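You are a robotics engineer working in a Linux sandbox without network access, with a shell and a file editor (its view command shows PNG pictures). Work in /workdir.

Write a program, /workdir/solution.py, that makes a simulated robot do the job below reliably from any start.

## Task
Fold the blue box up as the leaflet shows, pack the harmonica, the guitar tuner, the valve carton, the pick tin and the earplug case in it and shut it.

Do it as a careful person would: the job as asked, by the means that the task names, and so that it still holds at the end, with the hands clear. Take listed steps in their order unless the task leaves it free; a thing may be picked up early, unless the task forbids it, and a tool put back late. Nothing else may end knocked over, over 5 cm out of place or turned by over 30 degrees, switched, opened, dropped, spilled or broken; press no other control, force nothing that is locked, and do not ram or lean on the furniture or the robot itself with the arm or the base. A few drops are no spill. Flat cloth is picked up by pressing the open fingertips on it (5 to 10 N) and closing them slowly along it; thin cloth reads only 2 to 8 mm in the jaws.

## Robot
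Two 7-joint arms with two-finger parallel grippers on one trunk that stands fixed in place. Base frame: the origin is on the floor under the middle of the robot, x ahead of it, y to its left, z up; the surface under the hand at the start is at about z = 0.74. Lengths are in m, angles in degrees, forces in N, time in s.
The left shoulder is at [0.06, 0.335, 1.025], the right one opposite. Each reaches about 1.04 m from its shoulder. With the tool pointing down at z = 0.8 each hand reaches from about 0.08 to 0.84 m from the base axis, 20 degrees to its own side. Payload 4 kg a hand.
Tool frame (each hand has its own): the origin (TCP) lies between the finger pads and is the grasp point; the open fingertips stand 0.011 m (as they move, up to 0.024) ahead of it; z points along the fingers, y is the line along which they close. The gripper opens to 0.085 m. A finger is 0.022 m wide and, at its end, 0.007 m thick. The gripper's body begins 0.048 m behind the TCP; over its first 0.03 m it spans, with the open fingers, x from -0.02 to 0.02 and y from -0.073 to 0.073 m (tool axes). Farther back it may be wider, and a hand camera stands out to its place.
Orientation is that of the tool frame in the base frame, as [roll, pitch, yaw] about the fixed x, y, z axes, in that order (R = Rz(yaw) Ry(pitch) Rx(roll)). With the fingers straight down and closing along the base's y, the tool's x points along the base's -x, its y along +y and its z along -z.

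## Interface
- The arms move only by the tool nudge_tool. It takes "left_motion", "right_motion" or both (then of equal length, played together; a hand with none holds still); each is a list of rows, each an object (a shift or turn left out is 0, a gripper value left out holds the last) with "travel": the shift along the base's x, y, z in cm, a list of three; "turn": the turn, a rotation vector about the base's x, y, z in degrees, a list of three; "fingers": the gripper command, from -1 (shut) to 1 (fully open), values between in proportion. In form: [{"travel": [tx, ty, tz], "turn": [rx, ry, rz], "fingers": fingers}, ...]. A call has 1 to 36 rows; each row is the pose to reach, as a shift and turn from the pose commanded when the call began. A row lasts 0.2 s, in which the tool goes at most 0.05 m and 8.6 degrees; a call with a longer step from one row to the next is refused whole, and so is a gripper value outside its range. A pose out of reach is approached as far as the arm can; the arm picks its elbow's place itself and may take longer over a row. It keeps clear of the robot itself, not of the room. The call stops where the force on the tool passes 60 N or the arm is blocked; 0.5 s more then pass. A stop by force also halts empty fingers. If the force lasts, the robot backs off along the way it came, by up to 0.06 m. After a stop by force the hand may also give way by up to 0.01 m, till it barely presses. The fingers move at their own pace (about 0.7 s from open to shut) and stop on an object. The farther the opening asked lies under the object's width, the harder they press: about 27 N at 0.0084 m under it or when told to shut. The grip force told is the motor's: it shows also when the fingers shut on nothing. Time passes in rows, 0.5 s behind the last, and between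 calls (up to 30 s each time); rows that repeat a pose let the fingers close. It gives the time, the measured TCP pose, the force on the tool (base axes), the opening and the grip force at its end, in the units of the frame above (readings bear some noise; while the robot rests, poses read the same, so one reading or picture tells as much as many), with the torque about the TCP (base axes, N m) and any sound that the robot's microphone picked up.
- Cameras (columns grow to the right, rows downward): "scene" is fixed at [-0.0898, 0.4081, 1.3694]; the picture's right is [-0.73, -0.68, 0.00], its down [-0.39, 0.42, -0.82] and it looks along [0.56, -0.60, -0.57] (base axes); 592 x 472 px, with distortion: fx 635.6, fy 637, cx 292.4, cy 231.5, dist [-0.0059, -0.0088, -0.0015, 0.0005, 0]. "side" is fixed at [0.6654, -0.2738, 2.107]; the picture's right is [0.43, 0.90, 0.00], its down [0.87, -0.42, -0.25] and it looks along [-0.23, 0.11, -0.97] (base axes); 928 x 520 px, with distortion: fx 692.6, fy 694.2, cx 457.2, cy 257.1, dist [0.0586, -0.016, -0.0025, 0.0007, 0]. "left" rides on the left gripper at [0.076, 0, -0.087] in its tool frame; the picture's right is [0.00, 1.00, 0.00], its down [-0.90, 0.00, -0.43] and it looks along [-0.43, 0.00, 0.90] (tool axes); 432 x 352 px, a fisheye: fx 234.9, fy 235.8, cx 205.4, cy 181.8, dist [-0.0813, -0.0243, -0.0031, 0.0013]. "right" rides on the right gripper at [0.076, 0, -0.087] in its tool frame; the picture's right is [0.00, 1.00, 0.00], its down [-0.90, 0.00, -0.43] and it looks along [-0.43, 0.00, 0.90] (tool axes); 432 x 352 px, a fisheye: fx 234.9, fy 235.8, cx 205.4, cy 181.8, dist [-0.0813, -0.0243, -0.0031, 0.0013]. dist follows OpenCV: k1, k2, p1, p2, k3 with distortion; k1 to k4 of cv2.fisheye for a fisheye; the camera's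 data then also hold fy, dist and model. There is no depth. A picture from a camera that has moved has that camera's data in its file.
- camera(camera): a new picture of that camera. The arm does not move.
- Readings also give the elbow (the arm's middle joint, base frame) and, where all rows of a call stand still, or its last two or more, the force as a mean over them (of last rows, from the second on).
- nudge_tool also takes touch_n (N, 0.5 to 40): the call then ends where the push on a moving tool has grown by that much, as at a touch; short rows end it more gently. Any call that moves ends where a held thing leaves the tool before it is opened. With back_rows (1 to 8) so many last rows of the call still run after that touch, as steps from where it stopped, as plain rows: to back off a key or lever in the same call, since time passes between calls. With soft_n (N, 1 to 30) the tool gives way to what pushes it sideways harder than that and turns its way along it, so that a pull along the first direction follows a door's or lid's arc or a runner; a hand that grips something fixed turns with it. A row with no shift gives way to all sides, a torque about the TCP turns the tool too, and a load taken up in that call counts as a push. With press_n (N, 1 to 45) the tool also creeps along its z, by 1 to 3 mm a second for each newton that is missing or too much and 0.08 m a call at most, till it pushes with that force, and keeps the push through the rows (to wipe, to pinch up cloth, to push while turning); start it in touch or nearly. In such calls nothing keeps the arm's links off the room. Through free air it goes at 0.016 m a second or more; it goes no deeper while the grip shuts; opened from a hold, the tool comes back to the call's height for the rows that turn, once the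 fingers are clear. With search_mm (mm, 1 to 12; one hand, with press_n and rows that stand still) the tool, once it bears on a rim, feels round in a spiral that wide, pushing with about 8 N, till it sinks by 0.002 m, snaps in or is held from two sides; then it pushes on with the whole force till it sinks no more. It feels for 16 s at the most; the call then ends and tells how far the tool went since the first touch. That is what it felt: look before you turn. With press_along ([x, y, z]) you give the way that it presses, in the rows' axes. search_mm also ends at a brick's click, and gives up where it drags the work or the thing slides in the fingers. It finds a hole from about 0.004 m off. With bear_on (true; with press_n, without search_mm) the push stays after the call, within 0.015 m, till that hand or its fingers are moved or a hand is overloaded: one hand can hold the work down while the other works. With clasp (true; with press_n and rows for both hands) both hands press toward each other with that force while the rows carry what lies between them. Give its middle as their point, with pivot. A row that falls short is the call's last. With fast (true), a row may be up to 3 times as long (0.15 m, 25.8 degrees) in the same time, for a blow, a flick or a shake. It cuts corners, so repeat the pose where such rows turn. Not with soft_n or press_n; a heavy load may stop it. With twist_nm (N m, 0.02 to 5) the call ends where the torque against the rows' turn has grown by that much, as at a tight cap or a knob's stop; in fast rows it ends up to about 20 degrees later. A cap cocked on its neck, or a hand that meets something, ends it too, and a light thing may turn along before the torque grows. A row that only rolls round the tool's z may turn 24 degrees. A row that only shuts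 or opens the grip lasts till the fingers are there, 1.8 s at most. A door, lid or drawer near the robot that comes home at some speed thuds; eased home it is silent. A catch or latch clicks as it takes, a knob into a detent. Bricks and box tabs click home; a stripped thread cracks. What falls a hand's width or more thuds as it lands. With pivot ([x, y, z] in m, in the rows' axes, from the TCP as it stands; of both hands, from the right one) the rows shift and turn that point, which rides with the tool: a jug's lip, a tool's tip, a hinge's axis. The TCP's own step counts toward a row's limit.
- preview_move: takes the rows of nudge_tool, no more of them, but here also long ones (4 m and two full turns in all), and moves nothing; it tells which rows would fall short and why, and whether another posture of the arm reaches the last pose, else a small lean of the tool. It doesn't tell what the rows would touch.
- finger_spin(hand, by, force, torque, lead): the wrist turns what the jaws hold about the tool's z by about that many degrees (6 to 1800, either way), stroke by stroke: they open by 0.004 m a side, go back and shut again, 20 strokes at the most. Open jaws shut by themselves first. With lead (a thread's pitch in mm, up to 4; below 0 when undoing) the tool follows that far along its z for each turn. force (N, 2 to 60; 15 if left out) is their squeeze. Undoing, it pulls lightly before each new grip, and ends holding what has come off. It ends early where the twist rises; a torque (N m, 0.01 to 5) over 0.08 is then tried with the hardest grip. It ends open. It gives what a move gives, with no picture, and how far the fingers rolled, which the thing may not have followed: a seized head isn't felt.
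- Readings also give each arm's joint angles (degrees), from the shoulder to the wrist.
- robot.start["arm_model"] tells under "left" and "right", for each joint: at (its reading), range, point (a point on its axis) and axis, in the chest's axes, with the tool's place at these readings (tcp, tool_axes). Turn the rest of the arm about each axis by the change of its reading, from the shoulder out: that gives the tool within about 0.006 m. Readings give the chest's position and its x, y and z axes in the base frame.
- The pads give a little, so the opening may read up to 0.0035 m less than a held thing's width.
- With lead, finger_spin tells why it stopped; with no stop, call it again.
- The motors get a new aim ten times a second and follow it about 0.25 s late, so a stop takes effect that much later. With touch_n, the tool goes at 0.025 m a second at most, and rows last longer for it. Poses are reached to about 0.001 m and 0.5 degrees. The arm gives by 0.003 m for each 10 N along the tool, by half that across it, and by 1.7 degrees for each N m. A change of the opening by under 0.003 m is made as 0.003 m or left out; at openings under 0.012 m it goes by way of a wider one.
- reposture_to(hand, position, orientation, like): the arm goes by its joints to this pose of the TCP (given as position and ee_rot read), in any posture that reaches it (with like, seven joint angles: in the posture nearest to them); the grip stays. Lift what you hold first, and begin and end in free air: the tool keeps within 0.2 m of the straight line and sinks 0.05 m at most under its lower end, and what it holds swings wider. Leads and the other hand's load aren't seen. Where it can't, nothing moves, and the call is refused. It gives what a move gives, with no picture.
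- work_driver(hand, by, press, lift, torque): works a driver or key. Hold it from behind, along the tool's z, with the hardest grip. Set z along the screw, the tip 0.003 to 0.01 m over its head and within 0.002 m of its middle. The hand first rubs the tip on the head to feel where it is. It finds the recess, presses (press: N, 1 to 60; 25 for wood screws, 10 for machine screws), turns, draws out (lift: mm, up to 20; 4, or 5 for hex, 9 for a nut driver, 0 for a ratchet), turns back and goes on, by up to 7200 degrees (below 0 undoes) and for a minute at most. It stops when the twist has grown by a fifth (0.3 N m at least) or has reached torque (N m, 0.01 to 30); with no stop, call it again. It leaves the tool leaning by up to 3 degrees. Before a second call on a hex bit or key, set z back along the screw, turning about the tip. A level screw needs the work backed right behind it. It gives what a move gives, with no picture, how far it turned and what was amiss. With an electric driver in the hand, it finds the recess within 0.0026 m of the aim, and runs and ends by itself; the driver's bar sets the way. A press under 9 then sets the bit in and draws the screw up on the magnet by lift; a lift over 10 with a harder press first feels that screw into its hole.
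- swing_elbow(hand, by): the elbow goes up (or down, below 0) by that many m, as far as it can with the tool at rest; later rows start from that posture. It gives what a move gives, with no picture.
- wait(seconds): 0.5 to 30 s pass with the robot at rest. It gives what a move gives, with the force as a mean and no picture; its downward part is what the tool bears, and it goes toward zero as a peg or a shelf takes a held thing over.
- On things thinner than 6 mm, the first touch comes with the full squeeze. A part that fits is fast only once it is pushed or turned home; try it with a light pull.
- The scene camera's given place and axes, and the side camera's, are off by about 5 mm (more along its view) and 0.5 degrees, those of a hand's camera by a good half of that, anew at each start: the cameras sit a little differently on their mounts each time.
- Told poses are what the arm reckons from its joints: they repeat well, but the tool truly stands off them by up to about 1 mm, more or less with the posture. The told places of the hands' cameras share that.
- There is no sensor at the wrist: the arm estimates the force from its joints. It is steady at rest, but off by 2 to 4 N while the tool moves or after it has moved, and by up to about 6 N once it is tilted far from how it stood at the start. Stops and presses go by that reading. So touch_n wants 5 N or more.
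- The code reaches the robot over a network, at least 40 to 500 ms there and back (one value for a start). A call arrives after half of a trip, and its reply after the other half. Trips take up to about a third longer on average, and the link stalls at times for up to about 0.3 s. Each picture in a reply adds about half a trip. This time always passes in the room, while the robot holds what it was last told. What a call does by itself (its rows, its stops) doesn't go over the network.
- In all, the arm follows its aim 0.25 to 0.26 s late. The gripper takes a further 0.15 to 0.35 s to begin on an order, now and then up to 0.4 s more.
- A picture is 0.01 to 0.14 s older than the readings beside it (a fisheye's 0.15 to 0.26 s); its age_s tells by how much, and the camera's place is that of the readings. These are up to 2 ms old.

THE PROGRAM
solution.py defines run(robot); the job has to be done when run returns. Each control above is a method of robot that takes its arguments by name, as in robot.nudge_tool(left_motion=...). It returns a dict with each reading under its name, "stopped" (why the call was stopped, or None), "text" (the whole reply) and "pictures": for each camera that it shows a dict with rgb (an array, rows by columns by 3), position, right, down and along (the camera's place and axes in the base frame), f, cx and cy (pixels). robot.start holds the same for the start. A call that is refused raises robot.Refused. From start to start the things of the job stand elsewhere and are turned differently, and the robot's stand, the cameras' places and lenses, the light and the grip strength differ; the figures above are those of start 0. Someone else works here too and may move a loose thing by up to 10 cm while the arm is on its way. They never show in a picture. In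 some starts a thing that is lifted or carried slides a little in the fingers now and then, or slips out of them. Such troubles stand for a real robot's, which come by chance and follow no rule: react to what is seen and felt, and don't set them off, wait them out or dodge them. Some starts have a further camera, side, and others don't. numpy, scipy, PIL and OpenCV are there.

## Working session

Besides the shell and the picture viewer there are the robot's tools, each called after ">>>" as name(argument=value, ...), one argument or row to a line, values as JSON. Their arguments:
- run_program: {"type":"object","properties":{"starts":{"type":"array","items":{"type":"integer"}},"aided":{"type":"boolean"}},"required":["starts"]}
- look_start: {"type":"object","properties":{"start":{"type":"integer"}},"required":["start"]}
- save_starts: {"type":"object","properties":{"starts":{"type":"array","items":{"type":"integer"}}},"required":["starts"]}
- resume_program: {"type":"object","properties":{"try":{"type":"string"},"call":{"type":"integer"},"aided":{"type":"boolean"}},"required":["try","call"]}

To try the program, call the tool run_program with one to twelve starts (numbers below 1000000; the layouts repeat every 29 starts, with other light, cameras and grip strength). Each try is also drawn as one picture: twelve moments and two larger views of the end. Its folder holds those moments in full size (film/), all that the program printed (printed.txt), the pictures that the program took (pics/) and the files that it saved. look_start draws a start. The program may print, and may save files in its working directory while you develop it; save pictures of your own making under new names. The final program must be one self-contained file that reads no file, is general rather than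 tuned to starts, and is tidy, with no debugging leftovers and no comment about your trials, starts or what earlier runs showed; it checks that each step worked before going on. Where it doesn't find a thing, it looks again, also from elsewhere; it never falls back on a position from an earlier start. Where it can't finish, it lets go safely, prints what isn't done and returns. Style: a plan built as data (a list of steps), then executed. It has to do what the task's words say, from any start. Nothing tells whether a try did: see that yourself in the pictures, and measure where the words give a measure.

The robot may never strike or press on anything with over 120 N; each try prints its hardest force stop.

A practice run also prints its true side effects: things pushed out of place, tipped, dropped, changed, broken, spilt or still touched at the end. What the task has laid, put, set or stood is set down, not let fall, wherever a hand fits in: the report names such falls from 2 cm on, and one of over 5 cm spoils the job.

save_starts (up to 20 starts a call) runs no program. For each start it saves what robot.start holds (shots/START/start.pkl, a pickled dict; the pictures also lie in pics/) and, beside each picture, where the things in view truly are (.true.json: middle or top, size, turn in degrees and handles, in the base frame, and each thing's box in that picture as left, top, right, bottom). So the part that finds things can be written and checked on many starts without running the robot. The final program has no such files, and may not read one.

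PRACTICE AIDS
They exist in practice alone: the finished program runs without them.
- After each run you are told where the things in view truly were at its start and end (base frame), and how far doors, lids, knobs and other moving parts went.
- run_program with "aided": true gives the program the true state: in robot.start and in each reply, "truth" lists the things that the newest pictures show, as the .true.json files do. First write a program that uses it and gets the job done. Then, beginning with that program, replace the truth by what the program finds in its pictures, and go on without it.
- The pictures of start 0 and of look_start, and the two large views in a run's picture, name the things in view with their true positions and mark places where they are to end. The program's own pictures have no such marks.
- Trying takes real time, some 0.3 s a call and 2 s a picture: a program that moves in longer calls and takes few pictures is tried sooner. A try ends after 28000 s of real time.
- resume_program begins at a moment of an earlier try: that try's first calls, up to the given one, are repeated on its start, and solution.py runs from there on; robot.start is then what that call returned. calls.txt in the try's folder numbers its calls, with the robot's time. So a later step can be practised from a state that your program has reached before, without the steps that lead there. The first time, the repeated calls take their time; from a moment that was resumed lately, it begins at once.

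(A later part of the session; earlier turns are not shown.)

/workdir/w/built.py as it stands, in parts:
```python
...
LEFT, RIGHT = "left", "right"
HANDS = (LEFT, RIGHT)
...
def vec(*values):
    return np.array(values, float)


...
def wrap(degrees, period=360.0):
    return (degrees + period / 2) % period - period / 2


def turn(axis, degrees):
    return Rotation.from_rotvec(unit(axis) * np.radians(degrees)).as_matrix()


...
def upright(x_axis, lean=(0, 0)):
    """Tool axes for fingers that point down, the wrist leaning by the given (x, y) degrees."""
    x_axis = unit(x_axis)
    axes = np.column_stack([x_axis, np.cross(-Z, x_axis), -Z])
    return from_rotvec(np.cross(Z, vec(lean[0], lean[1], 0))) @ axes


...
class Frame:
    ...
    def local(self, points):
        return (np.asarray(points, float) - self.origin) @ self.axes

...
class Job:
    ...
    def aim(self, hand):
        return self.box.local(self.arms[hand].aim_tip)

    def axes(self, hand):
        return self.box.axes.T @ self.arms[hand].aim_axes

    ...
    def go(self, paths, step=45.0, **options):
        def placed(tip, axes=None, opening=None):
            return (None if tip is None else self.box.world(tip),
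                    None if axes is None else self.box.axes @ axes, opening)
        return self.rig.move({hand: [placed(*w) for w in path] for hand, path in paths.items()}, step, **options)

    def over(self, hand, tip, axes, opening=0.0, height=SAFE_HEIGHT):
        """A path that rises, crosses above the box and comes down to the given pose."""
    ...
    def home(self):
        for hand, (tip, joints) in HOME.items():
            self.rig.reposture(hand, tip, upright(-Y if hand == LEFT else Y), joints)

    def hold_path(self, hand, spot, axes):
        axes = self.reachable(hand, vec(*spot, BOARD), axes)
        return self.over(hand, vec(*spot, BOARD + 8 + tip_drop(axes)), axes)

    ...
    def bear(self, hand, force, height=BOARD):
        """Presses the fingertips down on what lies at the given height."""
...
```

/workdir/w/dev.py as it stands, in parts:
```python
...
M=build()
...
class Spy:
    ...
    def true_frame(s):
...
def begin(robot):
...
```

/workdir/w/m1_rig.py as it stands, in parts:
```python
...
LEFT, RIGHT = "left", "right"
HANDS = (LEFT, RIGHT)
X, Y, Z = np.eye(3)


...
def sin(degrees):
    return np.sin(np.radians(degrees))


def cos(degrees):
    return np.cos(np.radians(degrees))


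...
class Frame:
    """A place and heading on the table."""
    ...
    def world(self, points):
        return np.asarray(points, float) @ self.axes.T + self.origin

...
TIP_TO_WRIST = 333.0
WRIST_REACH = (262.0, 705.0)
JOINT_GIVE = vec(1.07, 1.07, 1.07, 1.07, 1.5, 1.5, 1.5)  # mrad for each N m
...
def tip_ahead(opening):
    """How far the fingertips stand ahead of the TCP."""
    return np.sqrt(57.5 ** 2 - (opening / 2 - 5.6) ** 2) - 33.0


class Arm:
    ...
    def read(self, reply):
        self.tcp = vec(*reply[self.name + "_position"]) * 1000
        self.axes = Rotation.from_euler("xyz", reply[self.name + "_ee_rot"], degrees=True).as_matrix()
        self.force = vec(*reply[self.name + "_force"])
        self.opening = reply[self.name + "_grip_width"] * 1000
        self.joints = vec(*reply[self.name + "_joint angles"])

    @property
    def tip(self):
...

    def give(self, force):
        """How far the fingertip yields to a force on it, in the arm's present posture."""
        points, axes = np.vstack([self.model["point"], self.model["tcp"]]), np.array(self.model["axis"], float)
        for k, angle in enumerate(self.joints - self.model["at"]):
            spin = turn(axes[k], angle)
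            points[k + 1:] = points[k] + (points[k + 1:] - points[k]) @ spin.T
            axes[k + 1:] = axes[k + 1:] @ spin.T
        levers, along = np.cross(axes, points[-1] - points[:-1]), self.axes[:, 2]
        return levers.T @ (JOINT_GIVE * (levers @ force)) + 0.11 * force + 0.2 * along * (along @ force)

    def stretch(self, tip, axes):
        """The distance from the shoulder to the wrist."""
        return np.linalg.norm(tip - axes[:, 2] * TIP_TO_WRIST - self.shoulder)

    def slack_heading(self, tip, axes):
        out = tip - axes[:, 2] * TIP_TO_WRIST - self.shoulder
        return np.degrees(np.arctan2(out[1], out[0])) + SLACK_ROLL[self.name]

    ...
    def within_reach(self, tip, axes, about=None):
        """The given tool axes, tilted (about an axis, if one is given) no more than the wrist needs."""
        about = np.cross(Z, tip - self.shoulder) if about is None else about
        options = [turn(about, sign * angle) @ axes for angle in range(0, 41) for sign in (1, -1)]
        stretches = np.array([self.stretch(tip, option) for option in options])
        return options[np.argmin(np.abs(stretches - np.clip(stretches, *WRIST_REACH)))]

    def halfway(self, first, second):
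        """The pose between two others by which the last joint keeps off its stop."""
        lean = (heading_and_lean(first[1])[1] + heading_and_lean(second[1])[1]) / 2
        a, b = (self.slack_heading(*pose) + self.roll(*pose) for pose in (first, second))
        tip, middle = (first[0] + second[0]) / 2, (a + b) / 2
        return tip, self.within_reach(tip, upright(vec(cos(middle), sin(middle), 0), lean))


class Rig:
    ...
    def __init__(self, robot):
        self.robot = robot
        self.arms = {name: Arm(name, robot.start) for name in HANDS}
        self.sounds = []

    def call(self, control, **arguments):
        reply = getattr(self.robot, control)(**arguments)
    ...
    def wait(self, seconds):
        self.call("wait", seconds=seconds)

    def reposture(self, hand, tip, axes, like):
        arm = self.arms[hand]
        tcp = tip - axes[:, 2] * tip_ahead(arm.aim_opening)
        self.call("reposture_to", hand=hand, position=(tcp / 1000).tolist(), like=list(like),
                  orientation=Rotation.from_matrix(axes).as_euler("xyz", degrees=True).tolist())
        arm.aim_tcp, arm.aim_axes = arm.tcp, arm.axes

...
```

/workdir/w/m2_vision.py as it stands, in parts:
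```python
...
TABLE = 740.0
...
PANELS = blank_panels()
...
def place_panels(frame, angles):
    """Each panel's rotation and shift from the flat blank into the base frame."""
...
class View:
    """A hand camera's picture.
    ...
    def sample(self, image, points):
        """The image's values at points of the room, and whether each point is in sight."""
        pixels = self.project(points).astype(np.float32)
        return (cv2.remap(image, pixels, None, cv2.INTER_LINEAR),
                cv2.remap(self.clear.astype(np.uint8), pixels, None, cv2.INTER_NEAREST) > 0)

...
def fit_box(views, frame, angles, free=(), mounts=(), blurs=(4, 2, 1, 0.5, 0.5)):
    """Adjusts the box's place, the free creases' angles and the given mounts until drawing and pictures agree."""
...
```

View /workdir/w/a.png

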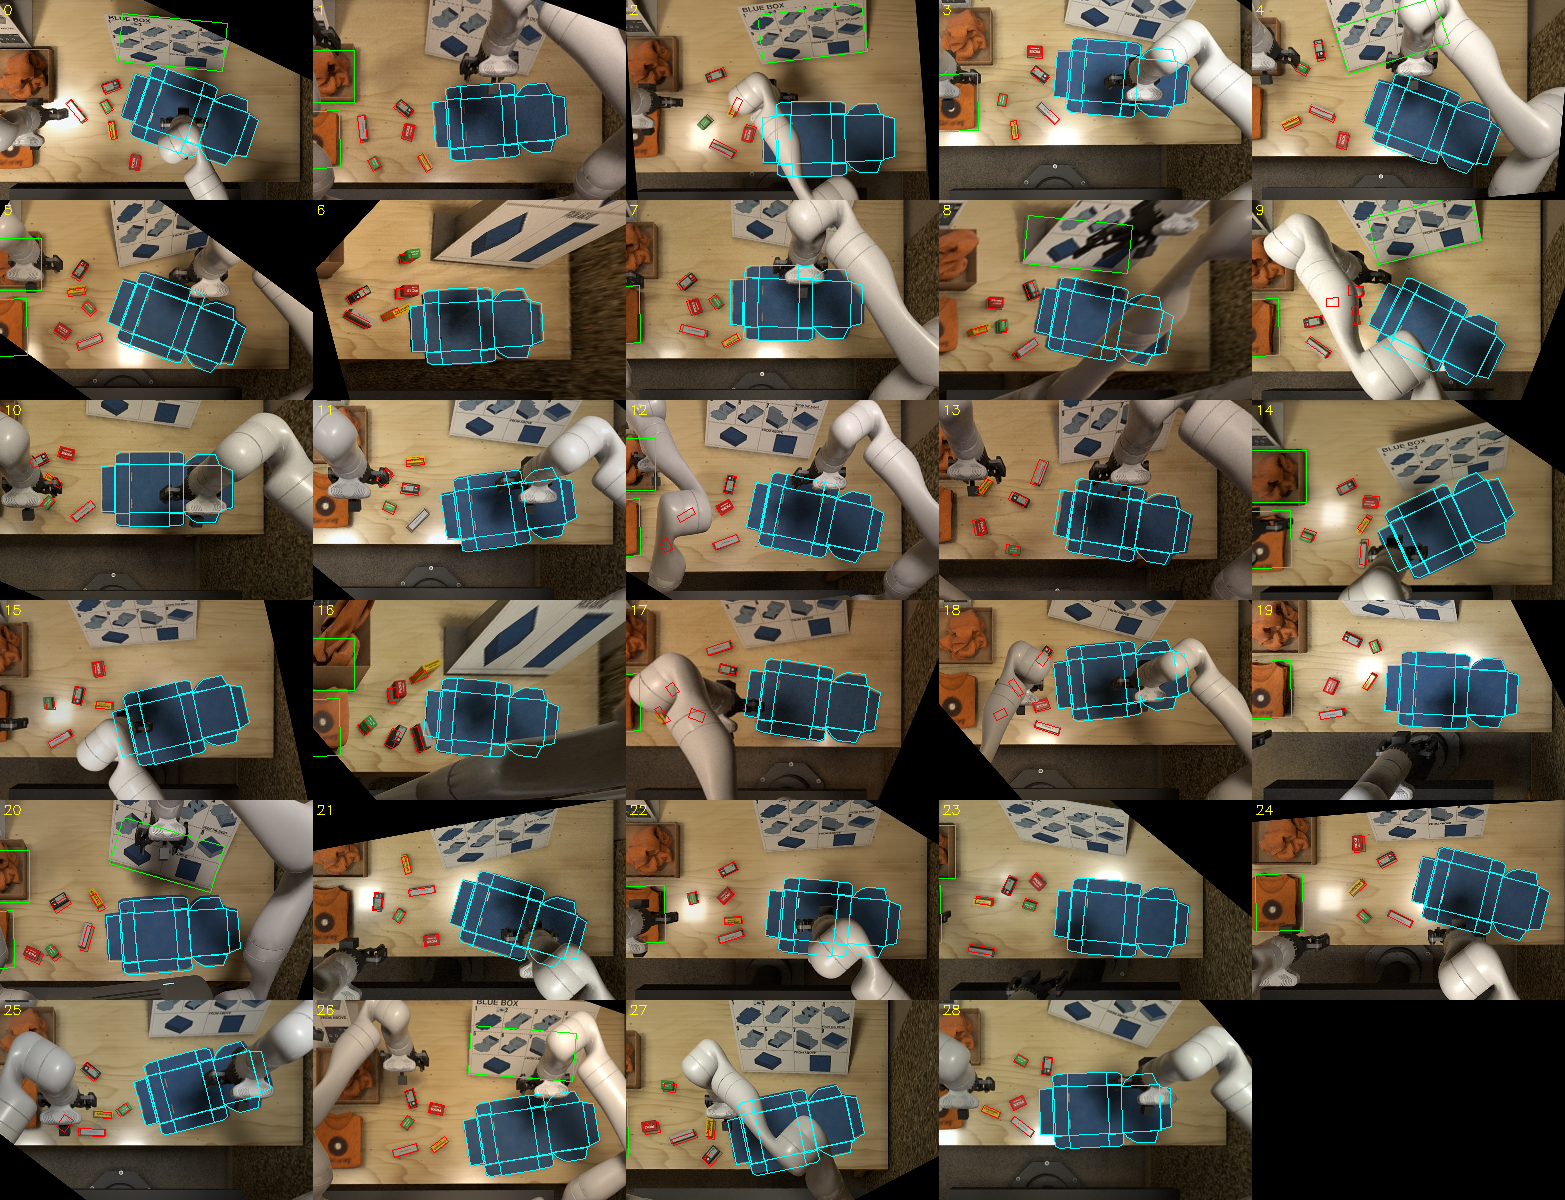

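```bash
cd /workdir; cat > solution.py <<'E'
import sys; sys.path.insert(0,'/workdir/w')
from dev import *
globals().update({k:v for k,v in M.__dict__.items() if not k.startswith('__')})
def run(robot):
    s,j,label=begin(robot); s.verbose=False
    def look(): s.camera(camera='scene'); j.box=s.true_frame(); print('box',j.box.origin,j.box.yaw%360)
    look(); j.home()
    spots={LEFT:((0,-40),upright(-X,(0,-15))),RIGHT:((0,200),upright(-X,(0,10)))}
    for force,op,shift,yaw in ((4,0,(20,0),5),(10,0,(20,0),5),(6,40,(10,-30),-5)):
        paths={h:j.hold_path(h,*a) for h,a in spots.items()}
        for h in HANDS: paths[h].append((None,None,op))
        print(j.go(paths))
        for h in HANDS:
            try: j.bear(h,force)
            except Failed as e: print(e)
        s.verbose=True
        R=turn(Z,yaw)
        print(j.go({h:[(R@j.aim(h)+vec(*shift,0),R@j.axes(h))] for h in HANDS},step=4))
        s.verbose=False
        j.go({h:[(j.aim(h)+Z*60,)] for h in HANDS})
        old=j.box; look(); print('moved',old.local(j.box.origin),wrap(j.box.yaw-old.yaw),'wanted',shift,yaw)
    j.home()
E
```

```text
(no output)
```

>>> run_program(
  starts=[1],
  aided=true,
)

```text
start 1: the program ran to its end; ended at 55 s after 23 calls; force stops 0; side effects: none; picture: runs/044_start1/film.png
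truly, at the start (base frame, m): blue box middle [0.434, -0.176, 0.741], turned -176.0 degrees; harmonica middle [0.406, 0.305, 0.749], turned 7.0 degrees; blue box inside top [0.434, -0.178, 0.743], turned -176.0 degrees; guitar tuner middle [0.484, 0.14, 0.748], turned -130.0 degrees; valve carton middle [0.27, 0.057, 0.752], turned -149.0 degrees; pick tin middle [0.391, 0.123, 0.749], turned -12.0 degrees; earplug case middle [0.267, 0.257, 0.749], turned -154.0 degrees; orange t-shirt middle [0.615, 0.445, 0.778], its own corners (two of the hem, then the upper outer ends) [[0.603, 0.426, 0.745], [0.612, 0.477, 0.746], [0.585, 0.533, 0.745], [0.676, 0.395, 0.745]], the middle of its top edge [0.608, 0.47, 0.813], 18% lying open; card tray middle [0.615, 0.455, 0.762], turned -90.0 degrees; blue box front wall middle [0.426, -0.068, 0.741], turned to -0.0 degrees (shut 90.0, open 0.0); blue box wall top middle [0.424, -0.038, 0.741], turned to -0.0 degrees (shut 90.0, open 0.0); folded orange t-shirt middle [0.363, 0.49, 0.771], turned -89.0 degrees; blue box inner wall middle [0.422, -0.009, 0.741], turned to -0.0 degrees (shut 90.0, open 0.0); blue box left front ear middle [0.549, -0.06, 0.741], turned to -0.0 degrees (shut 90.0, open 0.0); blue box left side middle [0.557, -0.167, 0.741], turned to 0.0 degrees (shut 90.0, open 0.0); folded orange t-shirt middle [0.373, 0.495, 0.75], turned -91.0 degrees
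truly, at the end (base frame, m): blue box middle [0.416, -0.166, 0.742], turned -177.0 degrees; harmonica middle [0.406, 0.305, 0.749], turned 7.0 degrees; blue box inside top [0.416, -0.168, 0.743], turned -177.0 degrees; guitar tuner middle [0.484, 0.14, 0.748], turned -130.0 degrees; valve carton middle [0.27, 0.057, 0.752], turned -149.0 degrees; pick tin middle [0.391, 0.123, 0.749], turned -12.0 degrees; earplug case middle [0.267, 0.257, 0.749], turned -154.0 degrees; blue box back wall middle [0.422, -0.274, 0.742], turned to -0.0 degrees (shut 90.0, open 0.0); blue box left back ear middle [0.545, -0.266, 0.742], turned to 0.0 degrees (shut 90.0, open 0.0); blue box left side middle [0.539, -0.158, 0.742], turned to 0.0 degrees (shut 90.0, open 0.0); blue box lid middle [0.428, -0.377, 0.741], turned to 0.0 degrees (shut 90.0, open 0.0); blue box left lid wing middle [0.541, -0.373, 0.742], turned to 0.1 degrees (shut 90.0, open 0.0); blue box front wall middle [0.409, -0.058, 0.742], turned to 0.0 degrees (shut 90.0, open 0.0); blue box left front ear middle [0.532, -0.051, 0.742], turned to 0.0 degrees (shut 90.0, open 0.0); blue box right back ear middle [0.299, -0.281, 0.742], turned to 0.0 degrees (shut 90.0, open 0.0); box leaflet middle [0.754, -0.164, 0.873], turned -102.0 degrees
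truly, parts that move: blue box front wall turns from 90 (shut) to 0 (open) degrees: -0 at the start, -0 to -0 on the way, 0 at the end; blue box wall top turns from 90 (shut) to 0 (open) degrees: -0 at the start, -0 to -0 on the way, -0 at the end; blue box inner wall turns from 90 (shut) to 0 (open) degrees: -0 at the start, -0 to -0 on the way, -0 at the end; blue box left front ear turns from 90 (shut) to 0 (open) degrees: -0 at the start, -0 to -0 on the way, 0 at the end; blue box left side turns from 90 (shut) to 0 (open) degrees: 0 at the start, 0 to 0 on the way, 0 at the end; blue box right front ear turns from 90 (shut) to 0 (open) degrees: -0 at the start, -0 to -0 on the way, 0 at the end; blue box right side turns from 90 (shut) to 0 (open) degrees: 0 at the start, 0 to 0 on the way, 0 at the end; blue box back wall turns from 90 (shut) to 0 (open) degrees: -0 at the start, -0 to -0 on the way, -0 at the end
box [ 434. -176.  740.] 184.0
None
7  L[ 23.3 -40.5   2.8] F[-1  1  2] R[  2.5 199.3   2.7] F[ 2 -2  4] box[ 3.  -0.2]1 ELB-0.46 
None
box [ 431.1 -175.9  740. ] 184.87869613345947
moved [ 2.9 -0.3  0. ] 0.8786961334594707 wanted (20, 0) 5
None
13  L[ 20.6 -40.5   2.4] F[-4  0  7] R[  2.8 199.6   2.6] F[-1 -3  8] box[ 4.1 -0.3]0 ELB-0.47 
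None
box [ 425.3 -175.9  740. ] 185.5
moved [ 5.8 -0.5  0. ] 0.6213038665405293 wanted (20, 0) 5
None
19  L[  8.4 -71.8   1.5] F[ 0 -1  3] w41.6 R[ 23.9 172.5   6. ] F[-2  1  9] w40.7 box[  8.3 -10.8]-2 
None
box [ 416. -166.  740.] 183.0
moved [  8.3 -10.8   0. ] -2.5 wanted (10, -30) -5
```

```bash
cd /workdir; python3 - <<'E'
import re
p='w/m1_rig.py'; s=open(p).read()
s=s.replace('''        self.joints = vec(*reply[self.name + "_joint angles"])
''','''        self.joints = vec(*reply[self.name + "_joint angles"])
        self.elbow = vec(*reply[self.name + "_elbow"]) * 1000
''')
s=s.replace('''    def give(self, force):
        """How far the fingertip yields''','''    def finger_balls(self):
        """Balls (x, y, z, radius) that cover the fingers."""
        half, ahead = self.opening / 2, tip_ahead(self.opening)
        links = ((half + 3, ahead - 6, 14), (half + 5, ahead - 22, 17), (half + 14, ahead - 42, 21),
                 (half / 2 + 36, -35, 22), (half / 4 + 50, -54, 20), (25, -55, 32))
        return [vec(*self.tcp + self.axes @ (0, side * y, z), radius) for side in (1, -1) for y, z, radius in links]

    def balls(self):
        """Balls that cover the arm from the fingertips to the elbow."""
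        body = ((0, -90, 58), (76, -100, 40), (0, -145, 65), (0, -200, 75), (0, -255, 80))
        forearm = np.linspace(self.tip - self.axes[:, 2] * TIP_TO_WRIST, self.elbow, 7)
        return (self.finger_balls() + [vec(*self.tcp + self.axes @ (x, 0, z), radius) for x, z, radius in body]
                + [vec(*point, 85) for point in forearm])

    def give(self, force):
        """How far the fingertip yields''')
s=s.replace('''    def halfway(self, first, second):''','''    def viewpoint(self, target, x_axis, height):
        """The pose from which the hand's camera sees the target clear of the fingers, from that far above."""
        about = np.cross(Z, target - self.shoulder)
        for angle in range(0, -61, -2):
            axes = turn(about, angle) @ upright(x_axis)
            tip = target + axes @ (vec(0.2 * height, 0, -height) - CAMERA_FROM_TIP)
            if self.stretch(tip, axes) < WRIST_REACH[1] - 15:
                break
        return tip, self.within_reach(tip, axes)

    def halfway(self, first, second):''')
s=s.replace('''WRIST_REACH =''','''CAMERA_FROM_TIP = vec(76, 0, -111)
WRIST_REACH =''')
s=s.replace('''        self.sounds = []

''','''        self.mounts = {name: np.zeros(7) for name in HANDS}
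        self.sounds = []

''')
s=s.replace('''    def reposture(self, hand''','''    def view(self, hand):
        """A picture from that hand's camera, once the arm has come to rest."""
        self.wait(0.5)
        picture = self.robot.camera(camera=hand)["pictures"][hand]
        return View(picture, self.mounts[hand], self.arms[hand].finger_balls() + self.arms[OTHER[hand]].balls())

    def reposture(self, hand''')
s=s.replace('''HANDS = (LEFT, RIGHT)
''','''HANDS = (LEFT, RIGHT)
OTHER = {LEFT: RIGHT, RIGHT: LEFT}
''')
open(p,'w').write(s)

p='w/m2_vision.py'; s=open(p).read()
s+='''


CELL = 4.0
GRID = np.dstack(np.meshgrid(np.arange(40, 1000, CELL), np.arange(-800, 600, CELL), [TABLE], indexing="ij"))


def search_box(views, angles, yaws):
    """The box's rough place: where its outline from above best covers what is blue on the table."""
    samples = [view.sample(view.blue, GRID) for view in views]
    blue = sum((2 * value - 1) * seen for value, seen in samples) / np.maximum(sum(seen for _, seen in samples), 1)
    best, reach = (-np.inf, None), 95
    for yaw in yaws:
        shape = np.zeros((2 * reach + 1, 2 * reach + 1), np.float32)
        for name, (axes, shift) in place_panels(Frame((0, 0, 0), yaw), angles).items():
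            corners = (PANELS[name].corners @ axes[:, :2].T + shift)[:, 1::-1] / CELL + reach
            cv2.fillPoly(shape, [np.rint(corners).astype(np.int32)], 1.0)
        shape = 2 * shape - cv2.dilate(shape, np.ones((13, 13)))
        scores = cv2.filter2D(blue.astype(np.float32), -1, shape, borderType=cv2.BORDER_CONSTANT)
        cell = np.unravel_index(np.argmax(scores), scores.shape)
        if scores[cell] > best[0]:
            best = scores[cell], Frame(GRID[cell], yaw)
    return best[1]
'''
open(p,'w').write(s)
E
python3 - <<'E'
import sys; sys.path.insert(0,'/workdir/w')
from dev import *
print(M.GRID.shape)
E
cat > solution.py <<'E'
import sys; sys.path.insert(0,'/workdir/w')
from dev import *
globals().update({k:v for k,v in M.__dict__.items() if not k.startswith('__')})
def run(robot):
    s,j,label=begin(robot); s.verbose=False
    rec={}
    j.box=Frame((0,0,TABLE),0); j.home()
    def view(hand,target,xa,H,key,op=0.0):
        tip,ax=j.arms[hand].viewpoint(j.box.world(vec(*target)),j.box.axes@xa,H)
        tip,ax=j.box.local(tip),j.box.axes.T@ax
        r=j.go({hand:j.over(hand,tip,ax,op,height=min(tip[2],150))})
        if r: print(key,r)
        v=j.rig.view(hand); rec.setdefault(key,[]).append((hand,v.rgb.astype('u1'),v.lens,v.told,v.clear,{n:t for n,t in s.T.items() if n in s.fresh})); return v
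    v=view(RIGHT,(500,-250,0),Y,400,'first')
    j.box=search_box([v],{},range(0,360,6)); j.box,_=fit_box([v],j.box,{})
    views=[view(RIGHT,(*t,0),xa,H,'calib') for t,xa,H in (((0,70),X,330),((0,200),-Y,330),((0,70),-X,330),((0,0),Y,260))]
    j.home()
    views+=[view(LEFT,(*t,0),xa,H,'calib') for t,xa,H in (((0,-40),-X,330),((0,-120),-Y,300),((0,-40),X,330),((0,-60),Y,240))]
    j.box,_=fit_box(views,j.box,{},mounts=list(j.rig.mounts.values()),blurs=(4,2,1,1,.5,.5))
    t=s.true_frame(); print('box err',t.local(j.box.origin),wrap(j.box.yaw-t.yaw),j.rig.mounts)
    box=j.box; j.box=Frame((0,0,TABLE),0)
    for t in ((480,60),(480,270)): view(LEFT,(*t,0),-Y,380,'items')
    for n in ('harmonica','guitar tuner','valve carton','pick tin','earplug case'):
        T=s.T[n]; c=j.box.local(vec(*T['centre'])*1000); yaw=T['yaw']+(90 if n in('pick tin','earplug case') else 0)
        a=j.arms[LEFT]; yaw=a.slack_heading(j.box.world(c),upright(X))+wrap(yaw-a.slack_heading(j.box.world(c),upright(X)),180); xa=vec(cos(yaw),sin(yaw),0)
        view(LEFT,c,xa,230,n,op=70.)
        j.go({LEFT:[(vec(c[0],c[1],65),upright(xa))]})
        v=j.rig.view(LEFT); rec[n].append((LEFT,v.rgb.astype('u1'),v.lens,v.told,v.clear,{n:t for n,t in s.T.items() if n in s.fresh}))
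        print(n,np.array(s.T[n]['centre'])*1000-np.array(T['centre'])*1000)
    pickle.dump((rec,j.rig.mounts,(box.origin,box.yaw),s.T),open('rec.pkl','wb'))
E
```

```text
(240, 350, 3)
```

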